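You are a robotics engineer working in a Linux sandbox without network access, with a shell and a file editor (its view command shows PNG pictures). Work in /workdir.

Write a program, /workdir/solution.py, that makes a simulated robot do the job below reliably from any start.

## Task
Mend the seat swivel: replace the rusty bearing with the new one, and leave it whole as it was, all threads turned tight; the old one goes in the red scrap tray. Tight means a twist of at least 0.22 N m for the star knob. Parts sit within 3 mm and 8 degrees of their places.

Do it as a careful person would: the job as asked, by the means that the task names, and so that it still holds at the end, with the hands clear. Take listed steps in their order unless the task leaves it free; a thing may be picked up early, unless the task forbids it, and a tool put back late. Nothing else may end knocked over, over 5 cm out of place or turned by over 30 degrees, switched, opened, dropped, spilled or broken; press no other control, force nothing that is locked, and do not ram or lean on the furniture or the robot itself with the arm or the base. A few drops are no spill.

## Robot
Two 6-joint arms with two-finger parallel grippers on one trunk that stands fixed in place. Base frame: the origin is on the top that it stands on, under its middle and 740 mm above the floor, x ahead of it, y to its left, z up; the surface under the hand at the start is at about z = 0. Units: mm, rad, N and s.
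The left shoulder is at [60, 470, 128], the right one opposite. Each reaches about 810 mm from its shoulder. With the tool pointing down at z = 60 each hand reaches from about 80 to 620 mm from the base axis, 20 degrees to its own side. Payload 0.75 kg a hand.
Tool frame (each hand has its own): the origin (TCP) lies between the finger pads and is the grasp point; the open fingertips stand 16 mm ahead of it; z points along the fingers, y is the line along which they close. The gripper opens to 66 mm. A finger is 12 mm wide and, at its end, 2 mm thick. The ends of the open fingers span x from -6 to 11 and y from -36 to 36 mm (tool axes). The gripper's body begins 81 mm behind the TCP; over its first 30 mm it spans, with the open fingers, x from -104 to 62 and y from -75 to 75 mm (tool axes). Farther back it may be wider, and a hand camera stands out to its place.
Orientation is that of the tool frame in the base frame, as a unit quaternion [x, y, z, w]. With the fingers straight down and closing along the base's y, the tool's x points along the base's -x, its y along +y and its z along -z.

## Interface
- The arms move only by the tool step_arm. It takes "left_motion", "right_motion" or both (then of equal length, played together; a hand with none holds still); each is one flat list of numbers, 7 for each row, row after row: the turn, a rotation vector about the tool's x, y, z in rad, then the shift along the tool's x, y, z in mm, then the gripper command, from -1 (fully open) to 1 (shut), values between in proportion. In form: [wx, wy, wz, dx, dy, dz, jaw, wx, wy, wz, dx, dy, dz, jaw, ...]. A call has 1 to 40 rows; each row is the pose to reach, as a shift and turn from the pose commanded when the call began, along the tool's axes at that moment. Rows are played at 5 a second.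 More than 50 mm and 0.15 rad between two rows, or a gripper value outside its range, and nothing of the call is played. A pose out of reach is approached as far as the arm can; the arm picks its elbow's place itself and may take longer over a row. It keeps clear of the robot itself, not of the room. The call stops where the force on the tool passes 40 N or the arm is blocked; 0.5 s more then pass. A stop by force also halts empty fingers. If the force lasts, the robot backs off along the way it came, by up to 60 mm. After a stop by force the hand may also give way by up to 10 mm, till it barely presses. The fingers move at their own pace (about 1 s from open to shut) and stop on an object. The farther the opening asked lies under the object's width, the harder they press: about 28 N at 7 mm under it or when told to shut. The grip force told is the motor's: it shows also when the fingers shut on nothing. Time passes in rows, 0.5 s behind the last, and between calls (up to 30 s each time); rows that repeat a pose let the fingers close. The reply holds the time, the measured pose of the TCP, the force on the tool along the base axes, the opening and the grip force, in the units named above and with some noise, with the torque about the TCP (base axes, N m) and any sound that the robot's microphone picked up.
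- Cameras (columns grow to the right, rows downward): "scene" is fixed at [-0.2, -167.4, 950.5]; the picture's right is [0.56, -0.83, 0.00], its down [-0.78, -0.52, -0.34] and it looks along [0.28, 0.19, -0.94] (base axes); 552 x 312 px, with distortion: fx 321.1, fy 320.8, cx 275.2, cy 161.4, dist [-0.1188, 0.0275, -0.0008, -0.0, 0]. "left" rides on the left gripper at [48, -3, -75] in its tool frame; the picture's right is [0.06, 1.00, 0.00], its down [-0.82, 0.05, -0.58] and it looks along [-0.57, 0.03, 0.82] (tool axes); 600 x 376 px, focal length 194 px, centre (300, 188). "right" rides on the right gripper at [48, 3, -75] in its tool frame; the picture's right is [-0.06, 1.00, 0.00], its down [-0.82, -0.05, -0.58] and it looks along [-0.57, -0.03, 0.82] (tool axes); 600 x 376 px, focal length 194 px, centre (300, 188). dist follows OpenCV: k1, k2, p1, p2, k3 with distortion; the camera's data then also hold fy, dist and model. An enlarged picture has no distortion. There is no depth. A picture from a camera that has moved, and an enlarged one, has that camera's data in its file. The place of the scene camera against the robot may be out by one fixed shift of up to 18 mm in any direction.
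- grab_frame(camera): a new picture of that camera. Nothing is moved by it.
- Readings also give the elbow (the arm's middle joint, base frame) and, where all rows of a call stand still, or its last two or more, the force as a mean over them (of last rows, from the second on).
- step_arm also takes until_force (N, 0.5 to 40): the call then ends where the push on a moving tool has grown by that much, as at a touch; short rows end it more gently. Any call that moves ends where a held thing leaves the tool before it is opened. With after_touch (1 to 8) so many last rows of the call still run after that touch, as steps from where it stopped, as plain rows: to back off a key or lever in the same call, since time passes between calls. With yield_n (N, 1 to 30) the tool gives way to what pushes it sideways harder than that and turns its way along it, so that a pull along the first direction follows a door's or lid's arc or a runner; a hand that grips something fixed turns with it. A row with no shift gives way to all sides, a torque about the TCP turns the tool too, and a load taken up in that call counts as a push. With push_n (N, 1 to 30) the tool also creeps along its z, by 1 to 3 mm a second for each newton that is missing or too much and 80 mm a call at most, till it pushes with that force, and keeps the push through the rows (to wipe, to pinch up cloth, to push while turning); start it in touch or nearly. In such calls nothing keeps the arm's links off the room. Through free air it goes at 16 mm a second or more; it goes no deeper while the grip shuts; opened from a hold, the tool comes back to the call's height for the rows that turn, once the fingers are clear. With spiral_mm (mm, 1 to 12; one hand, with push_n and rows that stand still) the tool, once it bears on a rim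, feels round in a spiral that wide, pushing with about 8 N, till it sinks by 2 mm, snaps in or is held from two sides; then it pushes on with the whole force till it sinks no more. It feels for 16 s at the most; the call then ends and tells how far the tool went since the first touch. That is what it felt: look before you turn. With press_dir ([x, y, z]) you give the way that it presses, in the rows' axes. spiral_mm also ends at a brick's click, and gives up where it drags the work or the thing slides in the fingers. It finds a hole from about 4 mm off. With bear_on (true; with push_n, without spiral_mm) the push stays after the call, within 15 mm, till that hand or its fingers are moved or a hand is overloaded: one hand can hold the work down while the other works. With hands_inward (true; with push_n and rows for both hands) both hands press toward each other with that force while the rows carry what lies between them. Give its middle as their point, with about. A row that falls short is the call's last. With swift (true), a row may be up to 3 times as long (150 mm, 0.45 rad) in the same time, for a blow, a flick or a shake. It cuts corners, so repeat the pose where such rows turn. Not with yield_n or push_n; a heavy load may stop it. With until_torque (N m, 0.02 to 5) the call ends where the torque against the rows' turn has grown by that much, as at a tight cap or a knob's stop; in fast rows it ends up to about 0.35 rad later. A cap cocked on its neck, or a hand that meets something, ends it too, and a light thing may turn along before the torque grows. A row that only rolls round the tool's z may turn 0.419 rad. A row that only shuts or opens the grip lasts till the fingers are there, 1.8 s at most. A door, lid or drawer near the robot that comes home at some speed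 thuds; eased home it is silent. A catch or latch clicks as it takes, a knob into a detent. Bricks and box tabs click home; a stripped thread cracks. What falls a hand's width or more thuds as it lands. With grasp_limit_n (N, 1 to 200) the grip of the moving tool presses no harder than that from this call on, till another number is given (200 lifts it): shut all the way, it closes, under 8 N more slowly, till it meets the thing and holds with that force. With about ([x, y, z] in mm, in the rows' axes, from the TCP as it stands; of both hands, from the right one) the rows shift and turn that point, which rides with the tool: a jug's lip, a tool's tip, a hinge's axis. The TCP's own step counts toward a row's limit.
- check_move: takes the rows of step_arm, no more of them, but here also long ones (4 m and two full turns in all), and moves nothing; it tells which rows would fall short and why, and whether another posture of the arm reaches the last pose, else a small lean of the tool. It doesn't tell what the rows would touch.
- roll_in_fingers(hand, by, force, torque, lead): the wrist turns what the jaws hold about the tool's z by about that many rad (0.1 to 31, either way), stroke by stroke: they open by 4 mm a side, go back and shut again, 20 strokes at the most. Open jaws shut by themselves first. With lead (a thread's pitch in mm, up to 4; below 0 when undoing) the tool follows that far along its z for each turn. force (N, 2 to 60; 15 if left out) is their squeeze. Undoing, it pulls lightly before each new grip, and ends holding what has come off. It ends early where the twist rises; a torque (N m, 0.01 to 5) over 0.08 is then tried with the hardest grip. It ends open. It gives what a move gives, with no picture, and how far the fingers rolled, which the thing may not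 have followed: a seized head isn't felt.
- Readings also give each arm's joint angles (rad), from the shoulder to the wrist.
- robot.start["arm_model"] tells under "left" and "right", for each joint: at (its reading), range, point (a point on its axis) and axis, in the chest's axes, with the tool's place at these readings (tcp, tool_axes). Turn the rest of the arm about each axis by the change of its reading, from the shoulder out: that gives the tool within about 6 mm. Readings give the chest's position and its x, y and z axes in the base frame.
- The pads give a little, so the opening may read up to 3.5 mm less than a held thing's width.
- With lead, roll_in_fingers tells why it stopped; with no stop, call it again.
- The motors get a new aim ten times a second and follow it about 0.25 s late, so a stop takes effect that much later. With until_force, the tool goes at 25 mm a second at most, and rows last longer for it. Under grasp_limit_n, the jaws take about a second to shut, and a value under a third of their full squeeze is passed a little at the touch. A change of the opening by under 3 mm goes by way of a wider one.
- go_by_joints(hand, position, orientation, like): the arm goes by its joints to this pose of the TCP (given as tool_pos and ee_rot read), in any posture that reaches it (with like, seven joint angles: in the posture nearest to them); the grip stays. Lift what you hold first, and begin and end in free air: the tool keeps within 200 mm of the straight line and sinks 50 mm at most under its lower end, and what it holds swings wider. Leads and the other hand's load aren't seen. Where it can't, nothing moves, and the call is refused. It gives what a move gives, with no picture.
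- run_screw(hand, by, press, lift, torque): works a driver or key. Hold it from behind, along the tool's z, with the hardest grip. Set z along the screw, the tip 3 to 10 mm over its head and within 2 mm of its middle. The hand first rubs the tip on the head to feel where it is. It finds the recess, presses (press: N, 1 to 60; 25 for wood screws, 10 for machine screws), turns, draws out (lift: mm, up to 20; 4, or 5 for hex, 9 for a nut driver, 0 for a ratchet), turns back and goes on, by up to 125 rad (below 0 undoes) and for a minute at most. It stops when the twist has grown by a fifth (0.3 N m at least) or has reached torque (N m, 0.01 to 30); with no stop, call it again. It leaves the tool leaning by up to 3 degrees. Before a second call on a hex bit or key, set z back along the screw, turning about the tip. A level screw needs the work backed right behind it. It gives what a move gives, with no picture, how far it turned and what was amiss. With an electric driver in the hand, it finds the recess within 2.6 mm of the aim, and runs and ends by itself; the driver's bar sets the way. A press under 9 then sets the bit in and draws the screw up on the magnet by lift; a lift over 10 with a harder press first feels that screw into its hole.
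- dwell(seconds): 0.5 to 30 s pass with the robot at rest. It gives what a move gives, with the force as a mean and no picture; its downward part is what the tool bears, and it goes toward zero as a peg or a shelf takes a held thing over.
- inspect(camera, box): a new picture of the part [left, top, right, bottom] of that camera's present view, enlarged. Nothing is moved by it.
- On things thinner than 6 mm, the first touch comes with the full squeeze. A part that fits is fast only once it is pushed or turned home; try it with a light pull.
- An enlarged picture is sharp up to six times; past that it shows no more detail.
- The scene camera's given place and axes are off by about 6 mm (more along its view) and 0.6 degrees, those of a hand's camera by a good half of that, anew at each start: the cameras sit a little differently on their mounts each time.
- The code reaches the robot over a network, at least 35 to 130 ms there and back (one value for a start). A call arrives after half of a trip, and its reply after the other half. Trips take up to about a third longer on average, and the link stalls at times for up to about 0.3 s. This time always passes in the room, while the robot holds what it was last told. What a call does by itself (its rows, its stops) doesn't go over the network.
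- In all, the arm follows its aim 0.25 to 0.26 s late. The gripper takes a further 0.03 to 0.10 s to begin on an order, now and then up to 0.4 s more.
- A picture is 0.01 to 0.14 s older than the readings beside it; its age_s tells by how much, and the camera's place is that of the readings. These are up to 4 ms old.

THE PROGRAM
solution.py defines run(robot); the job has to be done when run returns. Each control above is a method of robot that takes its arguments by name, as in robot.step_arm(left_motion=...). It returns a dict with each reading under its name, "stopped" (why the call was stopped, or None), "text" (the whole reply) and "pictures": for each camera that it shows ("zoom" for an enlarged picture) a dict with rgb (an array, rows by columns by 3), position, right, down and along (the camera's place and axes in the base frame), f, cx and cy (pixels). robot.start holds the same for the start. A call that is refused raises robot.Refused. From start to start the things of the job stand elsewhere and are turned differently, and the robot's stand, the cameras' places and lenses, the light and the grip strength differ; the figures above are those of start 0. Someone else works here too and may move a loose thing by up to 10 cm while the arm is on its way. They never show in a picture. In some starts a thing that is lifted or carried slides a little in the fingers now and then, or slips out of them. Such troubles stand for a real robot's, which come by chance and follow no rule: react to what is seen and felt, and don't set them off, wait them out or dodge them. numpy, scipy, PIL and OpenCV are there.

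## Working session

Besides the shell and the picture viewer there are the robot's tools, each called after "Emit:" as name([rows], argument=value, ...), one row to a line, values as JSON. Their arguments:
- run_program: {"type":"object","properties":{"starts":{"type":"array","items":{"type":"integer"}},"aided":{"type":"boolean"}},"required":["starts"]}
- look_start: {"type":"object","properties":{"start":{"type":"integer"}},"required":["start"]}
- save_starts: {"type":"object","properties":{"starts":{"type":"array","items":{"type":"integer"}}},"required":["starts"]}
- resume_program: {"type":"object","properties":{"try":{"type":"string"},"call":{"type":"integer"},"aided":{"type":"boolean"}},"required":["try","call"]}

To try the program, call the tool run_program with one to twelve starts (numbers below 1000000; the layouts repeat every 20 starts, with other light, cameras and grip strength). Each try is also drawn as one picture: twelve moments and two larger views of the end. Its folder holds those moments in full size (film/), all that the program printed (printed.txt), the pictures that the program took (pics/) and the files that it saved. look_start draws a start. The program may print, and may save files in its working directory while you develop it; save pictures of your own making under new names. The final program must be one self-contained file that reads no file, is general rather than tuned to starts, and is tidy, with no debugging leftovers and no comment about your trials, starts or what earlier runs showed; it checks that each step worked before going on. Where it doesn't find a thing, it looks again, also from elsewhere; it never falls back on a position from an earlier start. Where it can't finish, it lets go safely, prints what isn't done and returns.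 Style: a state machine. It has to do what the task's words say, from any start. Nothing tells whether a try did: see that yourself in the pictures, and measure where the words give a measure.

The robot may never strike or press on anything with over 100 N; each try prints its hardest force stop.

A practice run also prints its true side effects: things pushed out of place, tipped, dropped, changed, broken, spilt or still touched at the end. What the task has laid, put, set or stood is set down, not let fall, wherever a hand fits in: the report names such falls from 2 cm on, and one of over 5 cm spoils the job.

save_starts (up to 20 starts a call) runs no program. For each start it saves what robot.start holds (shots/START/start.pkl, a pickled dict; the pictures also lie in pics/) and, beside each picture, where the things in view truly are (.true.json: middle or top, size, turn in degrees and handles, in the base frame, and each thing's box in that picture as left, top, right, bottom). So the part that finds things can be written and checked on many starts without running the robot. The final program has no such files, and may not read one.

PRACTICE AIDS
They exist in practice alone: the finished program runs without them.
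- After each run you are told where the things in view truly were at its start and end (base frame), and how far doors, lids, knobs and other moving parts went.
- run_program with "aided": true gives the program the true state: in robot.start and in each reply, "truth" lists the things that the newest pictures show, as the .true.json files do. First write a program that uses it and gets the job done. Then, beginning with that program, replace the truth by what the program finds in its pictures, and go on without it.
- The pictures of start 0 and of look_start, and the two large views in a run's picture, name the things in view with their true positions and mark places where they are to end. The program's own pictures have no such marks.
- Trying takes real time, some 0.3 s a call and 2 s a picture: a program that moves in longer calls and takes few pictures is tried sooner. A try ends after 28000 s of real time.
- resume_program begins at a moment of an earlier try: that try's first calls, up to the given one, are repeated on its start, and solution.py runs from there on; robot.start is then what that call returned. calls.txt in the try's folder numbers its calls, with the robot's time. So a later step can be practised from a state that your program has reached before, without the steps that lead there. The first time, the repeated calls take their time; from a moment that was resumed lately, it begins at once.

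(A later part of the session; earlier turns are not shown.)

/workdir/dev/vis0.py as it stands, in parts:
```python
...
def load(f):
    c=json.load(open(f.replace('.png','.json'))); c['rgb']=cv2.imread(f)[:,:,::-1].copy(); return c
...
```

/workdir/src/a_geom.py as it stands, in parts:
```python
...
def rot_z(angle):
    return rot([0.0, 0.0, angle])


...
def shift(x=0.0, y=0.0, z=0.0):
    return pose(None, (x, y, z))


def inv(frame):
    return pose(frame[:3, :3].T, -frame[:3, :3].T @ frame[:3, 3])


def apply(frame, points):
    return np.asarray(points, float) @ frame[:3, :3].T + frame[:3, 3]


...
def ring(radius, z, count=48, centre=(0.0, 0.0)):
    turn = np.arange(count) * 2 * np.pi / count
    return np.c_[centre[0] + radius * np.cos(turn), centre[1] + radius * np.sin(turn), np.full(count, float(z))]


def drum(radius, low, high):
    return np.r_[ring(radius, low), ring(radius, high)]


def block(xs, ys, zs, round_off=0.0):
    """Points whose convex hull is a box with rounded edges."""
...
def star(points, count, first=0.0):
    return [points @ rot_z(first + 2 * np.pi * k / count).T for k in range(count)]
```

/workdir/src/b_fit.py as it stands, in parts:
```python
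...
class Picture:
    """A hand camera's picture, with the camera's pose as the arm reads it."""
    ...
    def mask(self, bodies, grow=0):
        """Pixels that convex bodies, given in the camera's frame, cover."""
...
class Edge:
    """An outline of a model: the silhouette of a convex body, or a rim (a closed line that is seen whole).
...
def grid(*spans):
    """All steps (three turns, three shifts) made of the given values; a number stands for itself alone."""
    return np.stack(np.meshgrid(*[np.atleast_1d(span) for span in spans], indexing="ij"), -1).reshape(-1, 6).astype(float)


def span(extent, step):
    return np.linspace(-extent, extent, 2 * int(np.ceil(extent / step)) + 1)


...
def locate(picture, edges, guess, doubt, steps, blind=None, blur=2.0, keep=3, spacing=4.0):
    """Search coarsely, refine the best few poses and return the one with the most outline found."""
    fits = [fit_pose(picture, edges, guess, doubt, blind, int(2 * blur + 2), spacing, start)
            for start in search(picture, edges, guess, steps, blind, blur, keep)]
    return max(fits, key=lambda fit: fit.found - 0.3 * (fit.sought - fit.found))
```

```bash
cd /workdir; for r in runs/008*; do echo $r; cut -c1-170 $r/printed.txt | sed 's/-0\. / 0. /g; s/\.  */ /g' | head -70; done
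```

```text
runs/008_start0
[9] A 0 n 6 miss [ 0 4 -0.] [ 0 0 0.4] after [ 1 18 -0.] [  0.5   0.1 -26.2] F [15 0 3.]
[16] A 0 n 4 miss [-2 8 -0.] [ 0 -0.1  1 ] after [-2 17 -0.] [  0.7  -0.9 -24.9] F [15 1 4.]
[25] A 0 n 6 miss [-1 7 -0.] [ 0.4 -0.3  1.4] after [ 0 25 -0.] [  0.2  -1.1 -30.5] F [20 -1 2.]
[36] A 0 n 8 miss [-3 4 -6.] [ 0.6 -0.8  1 ] after [-2 17 -7.] [  0.3  -0.8 -24.2] F [13 0 2.]
[39] B 0 n 0 miss [-2 1 2.] [ 0.2 -0.3  0.3] after [-1 7 2.] [  1.2  -0.2 -22.4] F [9 0 3.]
[50] B 0 n 8 miss [-4 0 -6.] [-0.9 -0.5  1.5] after [-4 2 -6.] [ -2.5  -0.3 -18 ] F [21 0 3.]
[54] B 0 n 1 miss [-4 2 2.] [-0.1 -0.4 -0.3] after [-4 5 -0.] [  1.4  -0.6 -18.2] F [ 8 0 3.]
[65] B 0 n 8 miss [-2 -4 -0.] [-0.8 -0.5  1.2] after [-2 8 -0.] [ -0.2   0.6 -23.6] F [ 3 0 -0.]
[68] C 0 n 0 miss [-2 1 -0.] [-0.2  0 1.9] after [-2 13 2.] [  0.8   0 -24.4] F [13 1 3.]
[74] C 0 n 3 miss [-2 1 -0.] [ 0.3 -0.2  0.4] after [-1 -2 3.] [ -0.1  -0.6 -18.1] F [19 1 2.]
[80] C 0 n 3 miss [-1 -2 -1.] [-0.2 -0.1 -0.9] after [ 0 0 -1.] [ -1.4  -0.2 -21.1] F [20 0 3.]
[88] C 0 n 5 miss [ 2 -1 6.] [-0.1 -0.2  0.1] after [ 2 -1 6.] [ -0.7  -0.2 -20 ] F [21 -1 3.]
[94] D 0 n 3 miss [-2 8 -7.] [ 0.3 -0.2 -1.5] after [-1 10 -7.] [ -0.5  -0.3 -22.9] F [16 0 1.]
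[100] D 0 n 3 miss [-1 -2 3.] [ 0.3 -0.1  0.9] after [1 2 3.] [ -0.1  -0.1 -19.2] F [23 0 3.]
[111] D 0 n 8 miss [ 4 3 -1.] [-0.3 -1.3 -5.5] after [ 3 5 -3.] [  0.2  -1.4 -25.5] F [19 -1 3.]
[120] D 0 n 6 miss [ 0 4 -0.] [-0.5  0 -0.8] after [ 0 4 -0.] [ -1 0.1 -21.9] F [22 1 3.]
[125] A 0.22 n 2 miss [-5 -1 -4.] [-0.3 -0.4  0.8] after [ -5 -13 -3.] [  1.8  -0.4 -15 ] F [ 2 0 3.]
[135] A 0.22 n 7 miss [-2 4 -8.] [-0.5  0 -0.6] after [-1 -3 -8.] [  0.8  -0.2 -15.4] F [2 1 4.]
[144] A 0.22 n 6 miss [-4 0 -4.] [-0.1  0.3 -0.5] after [-3 -5 -4.] [  0.8   1 -15.3] F [ 1 -1 3.]
[148] A 0.22 n 1 miss [-3 -1 1.] [0.2 0.1 0 ] after [ -3 -12 2.] [  3.2   0.3 -14.8] F [1 0 4.]
[151] B 0.22 n 0 miss [-2 1 1.] [-0.6  0 0 ] after [ -1 -10 -1.] [  1.2  -0.1 -15.7] F [ 2 0 4.]
[155] B 0.22 n 1 miss [-1 -1 -2.] [0.3 0 0.9] after [ -1 -11 -3.] [  2.1  -0.3 -13 ] F [2 1 4.]
[159] B 0.22 n 1 miss [-5 -1 -1.] [0.4 0 0 ] after [-2 -3 1.] [  3.1  -0.7 -15.4] F [ 4 0 3.]
[163] B 0.22 n 1 miss [2 4 1.] [0.2 0.3 0.8] after [  0 -11 -1.] [  3.1   0.2 -14.2] F [ 2 0 3.]
[173] C 0.22 n 7 miss [ 0 5 3.] [ 0.6 -0.1 -0.2] after [ 0 0 1.] [ -0.5  -0.1 -18.7] F [7 0 1.]
[176] C 0.22 n 0 miss [-6 1 0.] [-0.1 -0.4 -0.3] after [-6 -6 0.] [  1.1  -0.6 -15.6] F [ 2 0 4.]
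[184] C 0.22 n 5 miss [-2 -1 -4.] [-0.2 -0.3 -0.4] after [-3 -5 -3.] [ -0.9  -1.1 -16.2] F [14 0 2.]
[195] C 0.22 n 8 miss [-2 -3 -1.] [0.3 0.5 0.5] after [ -4 -11 -1.] [  0.7  -0.7 -14.3] F [7 0 3.]
[198] D 0.22 n 0 miss [-3 -1 -1.] [-0.3  0.3 -0.3] after [-3 -5 -1.] [  0.3   0.2 -16.8] F [ 2 0 4.]
[203] D 0.22 n 2 miss [7 1 6.] [ 0.3  0.3 -0.7] after [5 2 6.] [  0.9  -0.3 -20.1] F [ 2 -1 3.]
[209] D 0.22 n 3 miss [-2 1 1.] [-0.2 -0.2 -1.1] after [-3 -1 -1.] [ -0.7  -0.5 -20.7] F [ 0 0 4.]
[215] D 0.22 n 3 miss [ 1 2 -1.] [ 0 0.1 -1 ] after [ 2 -1 -1.] [  0.5   0 -18.5] F [ 2 0 3.]
real 230 cpu 2 calls 215 pics 0
runs/008_start20
[4] A 0 n 1 miss [5 2 0.] [ 0.4 -0.1  1.7] after [ 6 3 -3.] [  3.2  -0.1 -25.8] F [14 -1 2.]
[5]   >> step_arm {} None | the right wrist leant on something, up to 5 N
[6]   >> step_arm {} None | the right wrist leant on something, up to 17 N
[15] A 0 n 8 miss [-5 -4 -3.] [ 2.2 -0.4  0.6] after [-6 15 -1.] [  1.5  -0.1 -28.9] F [16 0 2.]
[17]   >> step_arm {} None | the right wrist leant on something, up to 17 N
[26] A 0 n 8 miss [-1 7 -3.] [-0.5 -1 1.8] after [ 1 18 -1.] [  0.5  -1.3 -23.8] F [17 1 4.]
[28]   >> step_arm {} None | the right wrist leant on something, up to 18 N
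[29]   >> step_arm {} None | the right wrist leant on something, up to 18 N
[30]   >> step_arm {} None | right hand out of reach, approached as far as the arm can: row 1 (row 1: the arm would meet the other arm; short by 3.0 mm and 0.0 rad) | the
[31]   >> step_arm {} None | right hand out of reach, approached as far as the arm can: row 1 (row 1: the arm would meet the other arm; short by 9.0 mm and 0.017 rad) | t
[32]   >> step_arm {} None | right hand out of reach, approached as far as the arm can: row 1 (row 1: the arm would meet the other arm; short by 9.0 mm and 0.017 rad) | t
[33]   >> step_arm {} None | right hand out of reach, approached as far as the arm can: row 1 (row 1: the arm would meet the other arm; short by 9.0 mm and 0.017 rad) | t
[34]   >> step_arm {} None | right hand out of reach, approached as far as the arm can: row 1 (row 1: the arm would meet the other arm; short by 9.0 mm and 0.017 rad) | t
[35]   >> step_arm {} None | right hand out of reach, approached as far as the arm can: row 1 (row 1: the arm would meet the other arm; short by 9.0 mm and 0.017 rad) | t
[36]   >> step_arm {} None | right hand out of reach, approached as far as the arm can: row 1 (row 1: the arm would meet the other arm; short by 9.0 mm and 0.017 rad) | t
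[37]   >> step_arm {} None | the right wrist leant on something, up to 15 N
[37] A 0 n 8 miss [ -1 -11 -14.] [ 0.4 -8.6 -1.2] after [-3 4 30.] [ -0.7  14.7 -26.7] F [6 0 4.]
[39]   >> step_arm {} None | right hand out of reach, approached as far as the arm can: row 3 (row 3: the arm would meet the other arm; short by 13.0 mm and 0.0 rad) | th
[48] B 0 n 8 miss [ 4 -5 2.] [-0.7  1.1  4.2] after [ 4 -2 2.] [  0.1   1 -18.6] F [18 0 2.]
[49]   >> step_arm {} None | right hand out of reach, approached as far as the arm can: row 2 (row 2: the arm would meet the other arm; short by 4.0 mm and 0.0 rad)
[57] B 0 n 6 miss [2 8 4.] [-0.3  0 -2 ] after [1 2 4.] [  0.8   0.2 -21.4] F [22 -1 2.]
[68] B 0 n 8 miss [ 1 13 -1.] [-1.5  0.2 -4.7] after [2 4 0.] [  0.1   0.2 -19 ] F [19 -1 3.]
[74] B 0 n 3 miss [ 0 0 -1.] [ 0.6 -0.2 -1.4] after [ 0 16 -3.] [  0.4   0 -29.2] F [18 0 3.]
[76]   >> step_arm {} None | right hand out of reach, approached as far as the arm can: row 2 (row 2: the arm would meet the other arm; short by 12.0 mm and 0.0 rad) | th
Traceback (most recent call last):
  File "solution.py", line 756, in run
    try: _run(rec)
         ~~~~^^^^^
  File "solution.py", line 693, in run
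    n = len(_LOG); f(T); n = len(_LOG) - n
                   ~^^^
  File "solution.py", line 686, in C
    M.play([displaced(G, np.r_[0, 0, 0, Rz @ lift * s]) for s in (1, 1, .6, .3, .12, 0, 0)])
    ~~~~~~^^^^^^^^^^^^^^^^^^^^^^^^^^^^^^^^^^^^^^^^^^^^^^^^^^^^^^^^^^^^^^^^^^^^^^^^^^^^^^^^^^
  File "solution.py", line 516, in play
    reply = self.robot.step_arm(**{self.side + "_motion": [float(value) for value in rows]}, **options)
  File "solution.py", line 741, in f
    r = getattr(s.robot, name)(**kw); _LOG.append((name, kw, _pack(r)))
Refused: row 1 steps farther than a row can; nothing moved
CRASH
real 65 cpu 1 calls 76 pics 0
runs/008_start40
[3] A 0 n 0 miss [-1 3 2.] [-0.4 -0.2  1.1] after [ 0 12 2.] [  0.9  -0.4 -23.4] F [12 0 3.]
[5]   >> step_arm {} None | the right wrist leant on something, up to 11 N
[7] A 0 n 1 miss [ 0 0 -0.] [ 0 0.2  1.4] after [ 2 -1 -0.] [  2.5   0 -21.2] F [10 0 4.]
[8]   >> step_arm {} None | the right wrist leant on something, up to 6 N
[9]   >> step_arm {} None | the right wrist leant on something, up to 10 N
[18] A 0 n 8 miss [7 8 2.] [ 0.5  0.5 -2.8] after [ 7 17 -0.] [  0.9   0.5 -27.6] F [16 1 4.]
[20]   >> step_arm {} None | the right wrist leant on something, up to 19 N
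[21]   >> step_arm {} None | the right wrist leant on something, up to 20 N
[22]   >> step_arm {} None | right hand out of reach, approached as far as the arm can: row 1 (row 1: the arm would meet the other arm; short by 10.0 mm and 0.017 rad) | 
[23]   >> step_arm {} None | right hand out of reach, approached as far as the arm can: row 1 (row 1: the arm would meet the other arm; short by 11.0 mm and 0.017 rad) | 
[24]   >> step_arm {} None | right hand out of reach, approached as far as the arm can: row 1 (row 1: the arm would meet the other arm; short by 12.0 mm and 0.017 rad) | 
[25]   >> step_arm {} None | right hand out of reach, approached as far as the arm can: row 1 (row 1: the arm would meet the other arm; short by 11.0 mm and 0.017 rad) | 
[26]   >> step_arm {} None | right hand out of reach, approached as far as the arm can: row 1 (row 1: the arm would meet the other arm; short by 11.0 mm and 0.017 rad) | 
[27]   >> step_arm {} None | right hand out of reach, approached as far as the arm can: row 1 (row 1: the arm would meet the other arm; short by 10.0 mm and 0.017 rad) | 
[28]   >> step_arm {} None | right hand out of reach, approached as far as the arm can: row 1 (row 1: the arm would meet the other arm; short by 10.0 mm and 0.017 rad) | 
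[29]   >> step_arm {} stopped in row 3 (left hand): the force on the tool passed its limit at 40 N (the readings are from after the stop) (hand on the other arm); the com
[29] A 0 n 8 miss [  2 -13 -16.] [  1.2 -10.3   1.3] after [  0 -12 -16.] [ 1 -9.2 -0.1] F [6 0 3.]
[31]   >> step_arm {} None | the right forearm leant on something, up to 6 N
[32]   >> step_arm {} None | the right forearm leant on something, up to 6 N
[33]   >> step_arm {} None | the right forearm leant on something, up to 8 N
[34]   >> step_arm {} None | the right forearm leant on something, up to 10 N
[35]   >> step_arm {} None | the right forearm leant on something, up to 7 N
[36]   >> step_arm {} None | the right forearm leant on something, up to 13 N
[37]   >> step_arm {} None | the right forearm leant on something, up to 10 N
[38]   >> step_arm {} None | the right forearm leant on something, up to 5 N
[40] B 0 n 8 miss [-1 -2 2.] [-0.7  0.7  0.8] after [ 0 0 -3.] [  0.1  -2 -18.6] F [22 0 3.]
[42]   >> step_arm {} None | the right wrist leant on something, up to 5 N
[43]   >> step_arm {} None | the right wrist leant on something, up to 5 N
[44]   >> step_arm {} None | the right wrist leant on something, up to 5 N
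[46]   >> step_arm {} None | the right forearm leant on something, up to 5 N
[47]   >> step_arm {} None | right hand out of reach, approached as far as the arm can: row 1 (row 1: the arm would meet the other arm; short by 9.0 mm and 0.017 rad) | t
[48]   >> step_arm {} None | right hand out of reach, approached as far as the arm can: row 1 (row 1: the arm would meet the other arm; short by 11.0 mm and 0.017 rad) | 
[49]   >> step_arm {} None | right hand out of reach, approached as far as the arm can: row 1 (row 1: the arm would meet the other arm; short by 11.0 mm and 0.017 rad) | 
[50]   >> step_arm {} None | right hand out of reach, approached as far as the arm can: row 1 (row 1: the arm would meet the other arm; short by 10.0 mm and 0.017 rad) | 
[51]   >> step_arm {} None | the right forearm leant on something, up to 6 N
[51] B 0 n 8 miss [ -5 12 -16.] [-0.5 -9.1 -5.2] after [-6 15 19.] [  0.7   9.5 -25.6] F [16 0 2.]
[53]   >> step_arm {} stopped in row 5 (right hand): the arm was blocked (hand on the other arm); the commanded pose is now the measured one | the right wrist leant on so
[61] B 0 n 7 miss [-3 6 -3.] [-0.4  0 -1.5] after [ -2 -15 -1.] [  1.5  -0.9 -13.9] F [19 1 4.]
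[64]   >> step_arm {} None | the right forearm leant on something, up to 4 N
[65]   >> step_arm {} None | the right forearm leant on something, up to 6 N
[66]   >> step_arm {} None | the right forearm leant on something, up to 7 N
[67]   >> step_arm {} None | the right forearm leant on something, up to 6 N
[68]   >> step_arm {} None | right hand out of reach, approached as far as the arm can: row 1 (row 1: the arm would meet the other arm; short by 7.0 mm and 0.017 rad) | t
[69]   >> step_arm {} None | right hand out of reach, approached as far as the arm can: row 1 (row 1: the arm would meet the other arm; short by 6.0 mm and 0.017 rad) | t
[70]   >> step_arm {} None | right hand out of reach, approached as far as the arm can: row 1 (row 1: the arm would meet the other arm; short by 6.0 mm and 0.017 rad) | t
[71]   >> step_arm {} None | right hand out of reach, approached as far as the arm can: row 1 (row 1: the arm would meet the other arm; short by 5.0 mm and 0.017 rad) | t
[72]   >> step_arm {} None | the right forearm leant on something, up to 10 N
[72] B 0 n 8 miss [  1 13 -10.] [-0.9 -3.3 -4.6] after [ 2 12 19.] [  0.4  12.8 -25.6] F [17 1 4.]
[74]   >> step_arm {} stopped in row 5 (left hand): the force on the tool passed its limit at 40 N (the readings are from after the stop) (hand on the other arm); the com
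[75]   >> step_arm {} None | the right forearm leant on something, up to 8 N
[76]   >> step_arm {} None | the right wrist leant on something, up to 10 N
[77]   >> step_arm {} None | the right wrist leant on something, up to 8 N
[78]   >> step_arm {} None | the right wrist leant on something, up to 16 N
[79]   >> step_arm {} None | the right wrist leant on something, up to 7 N
[80] C 0 n 5 miss [-1 -6 -0.] [-0.5  0.1  1.3] after [-2 -4 -0.] [ -0.3   0.2 -18.5] F [22 0 3.]
[86] C 0 n 3 miss [-1 3 -0.] [ 0.3  0.5 -0.2] after [-1 3 -0.] [ -1.7   0.1 -20.3] F [21 0 2.]
[89]   >> step_arm {} None | the right wrist leant on something, up to 5 N
[90]   >> step_arm {} None | the right forearm leant on something, up to 9 N
[91]   >> step_arm {} None | the right wrist leant on something, up to 5 N
[92]   >> step_arm {} None | the right wrist leant on something, up to 4 N
[93]   >> step_arm {} None | the right wrist leant on something, up to 4 N
[95] C 0 n 6 miss [-1 -2 -3.] [-0.1  0 0.7] after [ 0 0 -1.] [ -1 0 -19.6] F [22 1 3.]
[98]   >> step_arm {} None | the right forearm leant on something, up to 5 N
[100]   >> step_arm {} None | the right wrist leant on something, up to 7 N
[101] C 0 n 3 miss [-6 -6 -0.] [0.2 0.5 0.4] after [-6 -6 -0.] [ -0.1   0.4 -19.3] F [21 0 2.]
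[110]   >> step_arm {} None | the right wrist leant on something, up to 5 N
[112] D 0 n 8 miss [-1 -2 -3.] [ 0.7 -0.2  1.1] after [-2 8 -1.] [  1.2   0.2 -24.8] F [20 0 2.]
[120] D 0 n 5 miss [-1 -2 2.] [-0.3  0.1  1.7] after [-1 -2 2.] [  0.2   0.3 -20.2] F [23 -1 3.]
[125] D 0 n 2 miss [ 0 4 -0.] [ 0 0.5 -0.2] after [ 0 16 -0.] [  0.2   0.5 -26.2] F [13 -1 3.]
[132] D 0 n 4 miss [ 1 -3 -1.] [-0.2 -0.2  1 ] after [ 1 -3 -3.] [ -0.7  -0.5 -19.6] F [22 -1 3.]
```

```bash
cd /workdir && grep -E "sight|lower|relaxed| up " runs/005_start0/printed.txt | tail -48 | sed 's/  */ /g' | cut -c1-190
```

```text
[2] sight right 109 150 innov [-2.77 1.5 -2.03] [-3.66 0.49 8.75] err [-1.79 0.99 -1.95] [-5.83 -3.69 4.34] J6 0.86
[5] sight right 206 214 innov [-1.36 0.64 -0.09] [-6.98 8.96 0.33] err [-3.23 1.26 -1.97] [-10.18 4.5 4.18] J6 -0.04
[7] sight right 203 207 innov [ 1.14 -1.61 -0.24] [-3.52 -2.41 -1.37] err [-2.41 0.53 -2.27] [-14.97 3.84 0.56] J6 -0.06
[10] sight right 238 241 innov [ 0.86 -0.84 -0.09] [-1.76 -0.45 -0.82] err [-1.87 0.06 -2.25] [-16.22 2.6 0.25] J6 2.33
[27] sight right 234 238 innov [ 0.23 -0.4 -0.07] [-0.83 -0.12 -0.46] err [-1.89 -0.31 -2.26] [-16.98 2.5 -0.23] J6 2.51
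[74] sight right 193 197 innov [ 0.12 -0.35 0.09] [-0.93 -0.12 0.31] err [-1.93 -0.47 -2.19] [-17.37 2.39 -0.04] J6 2.54
[117] sight right 213 217 innov [ 0.07 -0.4 0.09] [-1.08 0.09 0.17] err [-1.86 -0.54 -2.14] [-17.76 2.7 0. ] J6 2.58
[125] up tool [ 0.91 -0.33 159.4 ] tilt [ 0.65 -0.69] cmd-read [0.22 0.51 0.63] F [ -9.2 -14.7 -5.6] T [ 0.18 -0.15 0.02] w 38.2 27.2
[130] sight right 105 106 innov [ 0.03 0.05 -0.06] [ 0.39 -0.27 -1.08] err [-2.61 0.59 -2. ] [-13.17 3.9 1.69] J6 -0.07
[135] lower 15 tool [-107.83 -139.93 45.87] tilt [0.63 0.56] cmd-read [-2.19 -2.41 -4.86] F [0.5 0.8 4.7] T [-0.19 0.06 -0.01] w 38.2 26.9
[136] lower 6 tool [-108.27 -140.75 36.73] tilt [0.52 0.52] cmd-read [-1.76 -1.58 -4.71] F [-0.1 0.8 3.8] T [-0.2 0.1 0.02] w 38.2 27.1
[137] lower 0 tool [-107.87 -140.48 30.21] tilt [0.52 0.53] cmd-read [-2.17 -1.87 -4.21] F [-0.1 1.1 3.6] T [-0.21 0.03 0.03] w 38.2 27.4
[138] lower -4 tool [-108.05 -140.47 26.33] tilt [0.51 0.55] cmd-read [-2.01 -1.85 -4.35] F [0.5 0.8 7.7] T [-0.27 0.09 -0.01] w 38.2 27.1
[139] lower -8 tool [-107.76 -140.07 26.02] tilt [0.61 0.6 ] cmd-read [-2.25 -2.24 -7.99] F [-0.2 -3.1 12.5] T [-0.3 0.2 -0.03] w 38.1 27.7
[140] relaxed tool [-108.51 -141.21 25.88] tilt [0.46 0.21] cmd-read [-1.54 -1.16 -1.88] F [-1.9 -2.8 1.5] T [ 0.24 -0.12 -0.02] w 38.1 27.6
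[149] sight right 232 236 innov [ 0.35 -0.71 0.01] [-2.17 -1.05 -0.26] err [-2.25 0.18 -2.33] [-16.37 3.36 0.33] J6 -0.08
[152] sight right 236 243 innov [ 0.14 -0.49 0.21] [-1.01 0.01 0.04] err [-2.16 -0.1 -2.08] [-16.65 3.67 0.05] J6 -0.08
[164] up tool [ 1.48 -0.12 154.81] tilt [-0.02 -0.94] cmd-read [-0.98 -0.06 0.2 ] F [-10.4 -14.8 -5.1] T [ 0.19 -0.03 0.01] w 27.2 27.8
[168] sight right 104 105 innov [ 0.08 0.07 -0. ] [ 0.38 -0.5 -0.47] err [-2.46 0.23 -1.94] [-13.79 3.24 1.17] J6 -0.07
[173] lower 15 tool [-183.58 -138.01 35.76] tilt [0.49 0.68] cmd-read [-1.43 -2.07 -3.22] F [0.1 1.2 3.1] T [-0.2 0.03 0.02] w 27.2 27.7
[174] lower 6 tool [-183.83 -138.39 27.24] tilt [0.46 0.69] cmd-read [-1.22 -1.69 -3.7 ] F [1.2 1.6 4.2] T [-0.26 0.02 0.04] w 27.2 27.9
[175] lower 0 tool [-183.68 -139.1 19.78] tilt [0.44 0.36] cmd-read [-1.34 -1.01 -2.25] F [-0.7 -1.1 1.6] T [ 0.11 0.03 -0.02] w 27.2 27.8
[176] lower -4 tool [-183.51 -139.09 18.76] tilt [0.43 0.37] cmd-read [-1.48 -1.01 -5.15] F [-0.8 -2.6 11.5] T [-0.29 0.1 0.02] w 27.0 27.8
[177] lower -8 tool [-182.92 -137.59 17.6 ] tilt [0.46 0.7 ] cmd-read [-2.02 -2.52 -7.96] F [-2.9 -5. 18. ] T [-0.36 0.14 0.05] w 27.0 28.5
[178] relaxed tool [-183.05 -137.58 17.69] tilt [0.46 0.7 ] cmd-read [-2.01 -2.51 -2.2 ] F [-0.1 -0.2 1.5] T [ 0.27 -0.08 0. ] w 26.9 28.5
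[187] sight right 259 264 innov [ 0.1 -0.11 0.06] [-0.33 -0.11 -0.86] err [-1.9 0.49 -2. ] [-16.05 3.9 -0.32] J6 -0.08
[191] sight right 240 243 innov [ 0.09 -0.04 0.02] [-0.62 -0.34 0.2 ] err [-1.79 0.4 -1.7 ] [-16.37 4.43 -0.64] J6 -0.06
[199] up tool [ 0.8 0.49 155.82] tilt [3.8 6.66] cmd-read [ 0.08 1.33 12.2 ] F [-3.4 -4.8 -7.6] T [ 0.25 -0.11 0.01] w 39.6 27.2
[209] lower 15 tool [-164.77 -10.54 49.97] tilt [2.15 7.57] cmd-read [-1.31 -0.13 -2.9 ] F [-0.3 1.8 1.2] T [-0.2 0.06 0. ] w 39.6 27.6
[210] lower 6 tool [-164.45 -10.11 40.67] tilt [2.14 7.58] cmd-read [-1.61 -0.57 -2.6 ] F [0.6 1.6 1.1] T [-0.22 0.02 0.01] w 39.6 27.8
[211] lower 0 tool [-164.52 -10.08 34.9 ] tilt [2.13 7.59] cmd-read [-1.55 -0.59 -2.84] F [0. 2. 1.4] T [-0.21 0.02 0.02] w 39.6 28.3
[212] lower -4 tool [-164.06 -8.47 33.75] tilt [2.32 8.06] cmd-read [-2.01 -2.21 -5.7 ] F [ 0.1 -0.7 8. ] T [-0.33 0.16 0.07] w 39.6 27.9
[213] lower -8 tool [-163.69 -7.92 33.62] tilt [2.31 8.23] cmd-read [-2.37 -2.72 -9.55] F [ 0. -0.4 10.3] T [-0.34 0.2 0.07] w 39.6 27.7
[214] relaxed tool [-163.72 -7.92 33.6 ] tilt [2.3 8.23] cmd-read [-2.43 -2.7 -3.62] F [0.6 0.4 3.2] T [0.26 0. 0.05] w 39.5 27.8
[223] sight right 428 430 innov [ 0.03 -0.01 0.02] [-0.29 -0.28 0.21] err [-1.87 0.49 -1.97] [-16.42 3.72 -0.26] J6 -0.08
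[227] sight right 309 319 innov [-0.03 -0.05 -0.07] [0.31 0.3 0.11] err [-1.76 0.34 -1.58] [-16.58 4.68 -0.62] J6 -0.07
[237] up tool [ 0.49 -0.92 142.43] tilt [3.52 5.52] cmd-read [-0.74 0.96 17.59] F [-0.3 -0.2 -6.7] T [ 0.26 -0.04 -0.02] w 51.5 28.1
[242] sight right 151 151 innov [-0.98 0.05 -0.05] [ 0.52 2.23 -0.7 ] err [-2.17 0.74 -1.84] [-13.39 3.35 0.63] J6 -0.07
[247] lower 15 tool [ -37.3 -267.98 42.19] tilt [6.39 5.4 ] cmd-read [-1.69 -2.62 -3.22] F [0.6 1. 2.2] T [-0.13 0.18 0.03] w 51.5 28.0
[248] lower 6 tool [ -37.81 -268.4 32.61] tilt [6.47 5.5 ] cmd-read [-1.17 -2.2 -2.63] F [0.3 0.8 1.9] T [-0.18 0.13 0.02] w 51.5 27.5
[249] lower 0 tool [ -37.44 -268.07 27.49] tilt [6.46 5.53] cmd-read [-1.56 -2.51 -3.5 ] F [1.6 0. 3.6] T [-0.2 0.15 0.04] w 51.5 27.6
[250] lower -4 tool [ -35.76 -266.71 26.41] tilt [6.9 5.96] cmd-read [-3.25 -3.89 -6.42] F [-2.1 -2.4 14.6] T [-0.31 0.25 0.07] w 51.5 27.7
[251] lower -8 tool [ -35.22 -266.31 25.62] tilt [7.11 6.32] cmd-read [-3.84 -4.27 -9.63] F [-3.8 -2.6 19.8] T [-0.25 0.25 0.03] w 51.5 27.7
[252] relaxed tool [ -35.51 -266.75 25.86] tilt [6.95 6.12] cmd-read [-3.56 -3.75 -3.96] F [ 0.9 -0.4 2.3] T [ 0.23 -0.27 0.03] w 51.5 27.6
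[261] sight right 405 405 innov [ 0.1 -0.15 0.04] [-0.72 0.72 0.15] err [-2.13 -0.05 -2.33] [-16.87 3.16 0.22] J6 -0.08
[264] sight right 247 284 innov [ 0.01 -0.69 -0.04] [-3.41 -0.04 0.93] err [-1.59 1.36 -1.08] [-15.55 4.66 0.21] J6 -0.06
[267] sight right 298 302 innov [0.57 0.4 0.32] [ 2.22 0.9 -2.8 ] err [-0.31 2.84 0.58] [-17.04 8.5 -3.23] J6 -0.14
[279] sight left 462 462 innov [ 1.2 -3.19 -0.56] [-12.99 -3.76 -8.06] err [ 4.05 -4.83 -0.13] [-14.02 1.65 -4.61] J6 -0.02
```

```bash
cd /workdir && cp -r src dev/src_old && cat > src/c_models.py <<'EOF'


# ---------------------------------------------------------------- shapes of the things (mm, origin under their axis)

GREENER = np.array([-0.7, 1.0, -0.3])
REDDER = np.array([1.0, -0.6, -0.4])
DARKER = np.full(3, -1 / 3)
SHANK_TOP = 101.0
POST_TOP = 121.0
TRAY_FLOOR = 4.0

PLATE = block([-60, 60], [-75, 75], [2.4, 19.7], 2.6)
PLATE_TOP = block([-58, 58], [-73, 73], [19.6, 19.7])
FOOT = block([-44.9, 44.9], [-44.9, 44.9], [19.7, 25.7], 3.0)
PEDESTAL = drum(22.2, 25, 56.6)
RIBS = star(np.array([[x, y, z] for x, z in ((20, 25), (43, 25), (20, 50)) for y in (-3, 3)], float), 4)
BOLTS = star(drum(6, 25, 29.5) + [34, 34, 0], 4)
SHANK = np.r_[drum(7.03, 56, SHANK_TOP - 1), ring(6.03, SHANK_TOP)]
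STUD = np.r_[drum(3.95, SHANK_TOP, POST_TOP - 1.5), ring(3.05, POST_TOP)]


def finger_bodies(opening):
    one = np.array([[8.9, 0, 16], [-0.8, 0, 16], [8.9, 2, 16], [-0.8, 2, 16],
                    [19.4, 5.7, -40], [-21.2, 5.7, -40], [19.4, 29.5, -40], [-21.2, 29.5, -40]]) + [0, opening / 2, 0]
    return [one, one * [1, -1, 1]]


def finger_roots(opening):
    one = block([-24, 17], [6, 75], [-56, -22]) + [0, opening / 2, 0]
    return [one, one * [1, -1, 1]]


def finger_edges(opening):
    return [Edge(body, DARKER, 8, where=lambda points: points[:, 2] > -12) for body in finger_bodies(opening)]


class Thing:
    """A loose thing: its shape and colour, and where it was last seen.

    `level` is the height of the face that it is known by from above, `tint` the logarithms of that face's red over
    green and green over blue, and `period` the turn after which it looks the same (0 if it is round).
    """

    def __init__(self, name, bodies, holes, edges, level, tint, period=0.0):
        self.name, self.bodies, self.holes, self.edges = name, bodies, holes, edges
        self.level, self.tint, self.period = level, np.array(tint), period
        self.points = np.concatenate(bodies)
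        self.radius = np.linalg.norm(self.points[:, :2], axis=1).max()
        self.height = self.points[:, 2].max()
        self.frame = None

    def plan(self, yaw, cell):
        """Its shape from above, as a mask with rows along x."""
        half = int(self.radius / cell) + 4
        out = np.zeros((2 * half + 1, 2 * half + 1), np.uint8)
        for shapes, value in ((self.bodies, 255), (self.holes, 0)):
            for shape in shapes:
                corners = np.round(16 * ((shape @ rot_z(yaw).T)[:, 1::-1] / cell + half)).astype(np.int32)
                cv2.fillConvexPoly(out, cv2.convexHull(corners), value, cv2.LINE_AA, 4)
        return out


class Part(Thing):
    """A part of the swivel. It belongs on the post at the height `seat`, and meets it first at the height `entry`.

    The fingers pinch it `pinch` above its underside, where it is `width` wide.
    """

    def __init__(self, *shape, seat, entry, pinch, width, load, **more):
        super().__init__(*shape, **more)
        self.seat, self.entry, self.pinch, self.width, self.load = seat, entry, pinch, width, load


def disc(name, radius, height, bore, tint, **more):
    body, hole = drum(radius, 0, height), ring(bore, height)
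    edges = [Edge(ring(radius, height, 96), None, 4), Edge(hole, None, 4), Edge(body, None, 4, side=-1)]
    return Part(name, [body], [hole], edges, height, tint, width=2 * radius, **more)


def make_bearing(name, tint):
    return disc(name, 26, 16, 7.6, tint, seat=56.4, entry=SHANK_TOP, pinch=10.5, load=0.3)


def make_collar():
    return disc("brass collar", 15, 9, 4.53, (0.25, 1.1), seat=SHANK_TOP, entry=POST_TOP, pinch=7.8, load=0.05)


def make_spider():
    hub, bore = drum(20, 0, 28), ring(7.57, 28)
    arms = star(block([10, 85], [-10.95, 10.95], [2, 11.93], 0.5), 4, np.pi / 4)
    holes = star(ring(3.57, 11.93, 24, (73, 0)), 4, np.pi / 4)
    edges = [Edge(ring(20, 28, 96), None, 3), Edge(bore, None, 3)] + [Edge(part, None, 4, [hub]) for part in arms + holes]
    return Part("spider", [hub] + arms, [bore] + holes, edges, 12.0, (0.22, 0.05), period=np.pi / 2,
                seat=72.4, entry=SHANK_TOP, pinch=21.0, width=40.0, load=0.4)


def make_knob():
    quarter = np.linspace(0, np.pi / 2, 4)
    lobe = []
    for z, way in ((13.97, -1), (22.52, 1)):
        for slope in quarter:
            inset, height = 1.53 * (1 - np.cos(slope)), z + way * 1.53 * np.sin(slope)
            lobe += [[16.84 + (3.8 - inset) * np.cos(turn), 1.19 + (3.8 - inset) * np.sin(turn), height] for turn in quarter]
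            lobe.append([0.0, 6.08 - inset, height])
    lobes, neck = star(np.r_[lobe, np.multiply(lobe, [1, -1, 1])], 5), drum(8.8, 0, 15)
    edges = [Edge(body, None, 5, [other for other in lobes + [neck] if other is not body]) for body in lobes + [neck]]
    return Part("star knob", lobes + [neck], [], edges, 20.0, (-0.15, -0.2), period=2 * np.pi / 5,
                seat=109.6, entry=POST_TOP, pinch=15.0, width=39.0, load=0.05)


def make_tray():
    body = block([-65, 65], [-55, 55], [0, 30], 3.0)
    return Thing("scrap tray", [body], [], [Edge(body, REDDER, 12)], 25.0, (1.1, 0.0), period=np.pi)


def stand_edges(stack):
    """The outlines of the stand with the given parts on its post, each given with its pose on the stand."""
    on_post = [apply(frame, body) for part, frame in stack for body in part.bodies]
    above = [PEDESTAL, SHANK, STUD] + RIBS + BOLTS + on_post
    top = max([56.6] + [frame[2, 3] + part.height for part, frame in stack])
    edges = [Edge(PLATE, GREENER, 5, above + [FOOT], pure=True), Edge(FOOT, -GREENER, 5, above, within=PLATE_TOP)]
    if top < SHANK_TOP - 10:
        edges.append(Edge(SHANK, None, 5, [STUD], where=lambda points: points[:, 2] > top + 5))
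    if top < POST_TOP - 5:
        edges.append(Edge(STUD, None, 5, where=lambda points: points[:, 2] > max(top, SHANK_TOP) + 4))
    return edges
EOF
cat > dev/common.py <<'EOF'
import sys, glob, pickle, json, time, os
for f in sorted(glob.glob('/workdir/src/[a-e]_*.py')): exec(compile(open(f).read(), f, 'exec'))
np.set_printoptions(precision=2, suppress=True, linewidth=200)
def draw(pic, fit=None, text='', gamma=.7):
    im = (np.clip(pic.rgb / 255, 0, 1) ** gamma * 255).astype(np.uint8)[:, :, ::-1].copy()
    if fit is not None and len(fit.marks):
        for q, h in zip(*fit.marks[:2]): cv2.circle(im, tuple(np.round(q).astype(int)), 1, (0, 255, 255) if h else (0, 0, 255), -1)
    cv2.putText(im, text, (4, 370), 0, .5, (255, 255, 0), 1)
    return im
def sheet(ims, cols, out):
    ims = list(ims) + [ims[0] * 0] * (-len(ims) % cols)
    cv2.imwrite(out, np.vstack([np.hstack(ims[i:i + cols]) for i in range(0, len(ims), cols)]))
def load005():
    global stand, D
    stand, D = pickle.load(open('/workdir/dev/set005.pkl', 'rb'))
def get(n):
    d = D[n]; pic = Picture(d['data']); pic.white = d['white']; pic.camera = d['camera']; pic.tool = d['tool']
    pic.hand = [apply(inv(d['mount']), b) for b in finger_bodies(d['opening']) + finger_roots(d['opening'])]
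    return pic
EOF
cat > dev/t2.py <<'EOF'
exec(open('dev/common.py').read()); load005()
B, S, C, K = make_bearing('r', (0, 0)), make_spider(), make_collar(), make_knob()
st = [(p, shift(z=p.seat)) for p in (B, S, C, K)]
ims = []
for n, k in ((5, 4), (7, 4), (10, 4), (27, 4), (149, 3), (150, 3), (152, 3), (187, 2), (188, 2), (191, 2), (223, 1), (224, 1), (227, 1), (261, 0), (262, 0), (264, 0), (267, 0), (279, 0), (280, 0)):
    pic = get(n); blind = pic.mask(pic.hand, 4); E = stand_edges(st[:k]); out = []
    for edges in (E[:2], E):
        fit = locate(pic, edges, inv(pic.camera) @ stand, [.03] * 3 + [15] * 3, grid(0, 0, 0, span(4, 1), span(4, 1), span(4, 2)), blind, 3.0)
        W = inv(stand) @ pic.camera @ fit.frame
        J = np.c_[np.cross(np.eye(3), [0, 0, 110]).T, np.eye(3)]
        out += [fit.found, fit.sought, apply(W, [0, 0, 110]) - [0, 0, 110], np.sqrt(np.diag(J @ fit.covariance @ J.T))]
    if 0 < k < 4:
        p = st[k - 1][0]
        f2 = locate(pic, p.edges, inv(pic.camera) @ stand @ shift(z=p.seat), [.005, .005, .03] + [15] * 3, grid(0, 0, 0, span(4, 1), span(4, 1), span(4, 2)), blind, 3.0)
        out += [p.name, f2.found, f2.sought, (inv(fit.frame) @ f2.frame)[:3, 3]]
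    print(n, *out); ims.append(draw(pic, fit, str(n)))
sheet(ims[1::2], 3, 'v/m.png')
EOF
python dev/t2.py
```

```text
5 207 216 [-1.63 -1.4  -1.05] [0.86 0.75 0.5 ] 207 216 [-1.63 -1.4  -1.05] [0.86 0.75 0.5 ]
7 209 224 [ 0.34  0.31 -0.91] [0.95 0.64 0.41] 209 224 [ 0.34  0.31 -0.91] [0.95 0.64 0.41]
10 253 262 [-0.31  0.17 -0.92] [0.99 0.54 0.29] 253 262 [-0.31  0.17 -0.92] [0.99 0.54 0.29]
27 235 239 [ 0.13  0.43 -0.63] [1.03 0.45 0.25] 235 239 [ 0.13  0.43 -0.63] [1.03 0.45 0.25]
149 232 238 [ 0.84  0.16 -0.78] [0.94 0.6  0.37] 244 253 [ 0.22 -0.08 -0.96] [0.23 0.24 0.27] brass collar 84 105 [ -0.1   -0.02 101.66]
150 172 177 [ 0.66  0.07 -0.84] [1.13 0.71 0.49] 183 189 [ 0.19 -0.11 -1.  ] [0.24 0.24 0.29] brass collar 86 107 [ -0.06  -0.03 101.71]
152 238 243 [ 0.52 -0.15 -0.83] [0.86 0.5  0.32] 250 256 [-0.07 -0.3  -0.99] [0.19 0.2  0.23] brass collar 103 120 [ -0.11  -0.13 101.37]
187 260 267 [-0.19 -0.18 -0.57] [0.8  0.42 0.32] 280 283 [-0.28 -0.22 -0.59] [0.17 0.18 0.22] spider 493 510 [-0.05  0.06 72.62]
188 123 128 [ 0.02 -0.23 -0.69] [1.14 1.01 0.68] 141 147 [-0.2  -0.18 -0.72] [0.21 0.23 0.35] spider 441 453 [-0.08 -0.02 72.72]
191 241 246 [-0.03 -0.15 -0.74] [0.77 0.57 0.29] 268 273 [-0.23 -0.28 -0.7 ] [0.19 0.24 0.26] spider 464 504 [-0.1  -0.03 72.53]
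223 430 433 [ 0.16  0.11 -0.92] [0.47 0.33 0.19] 471 477 [-0.02  0.06 -0.96] [0.14 0.15 0.14] r 152 176 [-0.23 -0.05 57.14]
224 250 255 [ 0.06 -0.02 -1.08] [0.72 0.69 0.35] 286 293 [-0.01  0.1  -1.05] [0.17 0.19 0.26] r 132 161 [-0.24 -0.11 57.17]
227 313 327 [-0.1  -0.08 -0.82] [0.56 0.35 0.18] 373 391 [-0.34 -0.24 -0.89] [0.15 0.19 0.13] r 146 175 [-0.17  0.02 56.6 ]
261 406 406 [ 0.37 -0.08 -0.96] [0.59 0.44 0.2 ] 441 444 [ 0.04 -0.17 -1.01] [0.16 0.18 0.17]
262 476 476 [ 0.11 -0.38 -0.93] [0.32 0.3  0.15] 542 548 [-0.03 -0.3  -0.92] [0.07 0.08 0.11]
264 251 289 [ 1.49 -0.34 -1.3 ] [0.65 0.33 0.32] 310 340 [-0.87 -0.27 -1.18] [0.25 0.3  0.3 ]
267 305 312 [-0.69 -0.59 -1.13] [0.23 0.2  0.16] 362 376 [-0.57 -0.63 -1.1 ] [0.16 0.19 0.15]
279 463 464 [ 0.2  -0.04 -0.72] [0.34 0.25 0.15] 528 533 [ 0.1  -0.09 -0.73] [0.11 0.12 0.11]
280 396 396 [ 0.28  0.12 -0.7 ] [0.33 0.35 0.17] 474 481 [ 0.04 -0.02 -0.71] [0.09 0.1  0.13]
```

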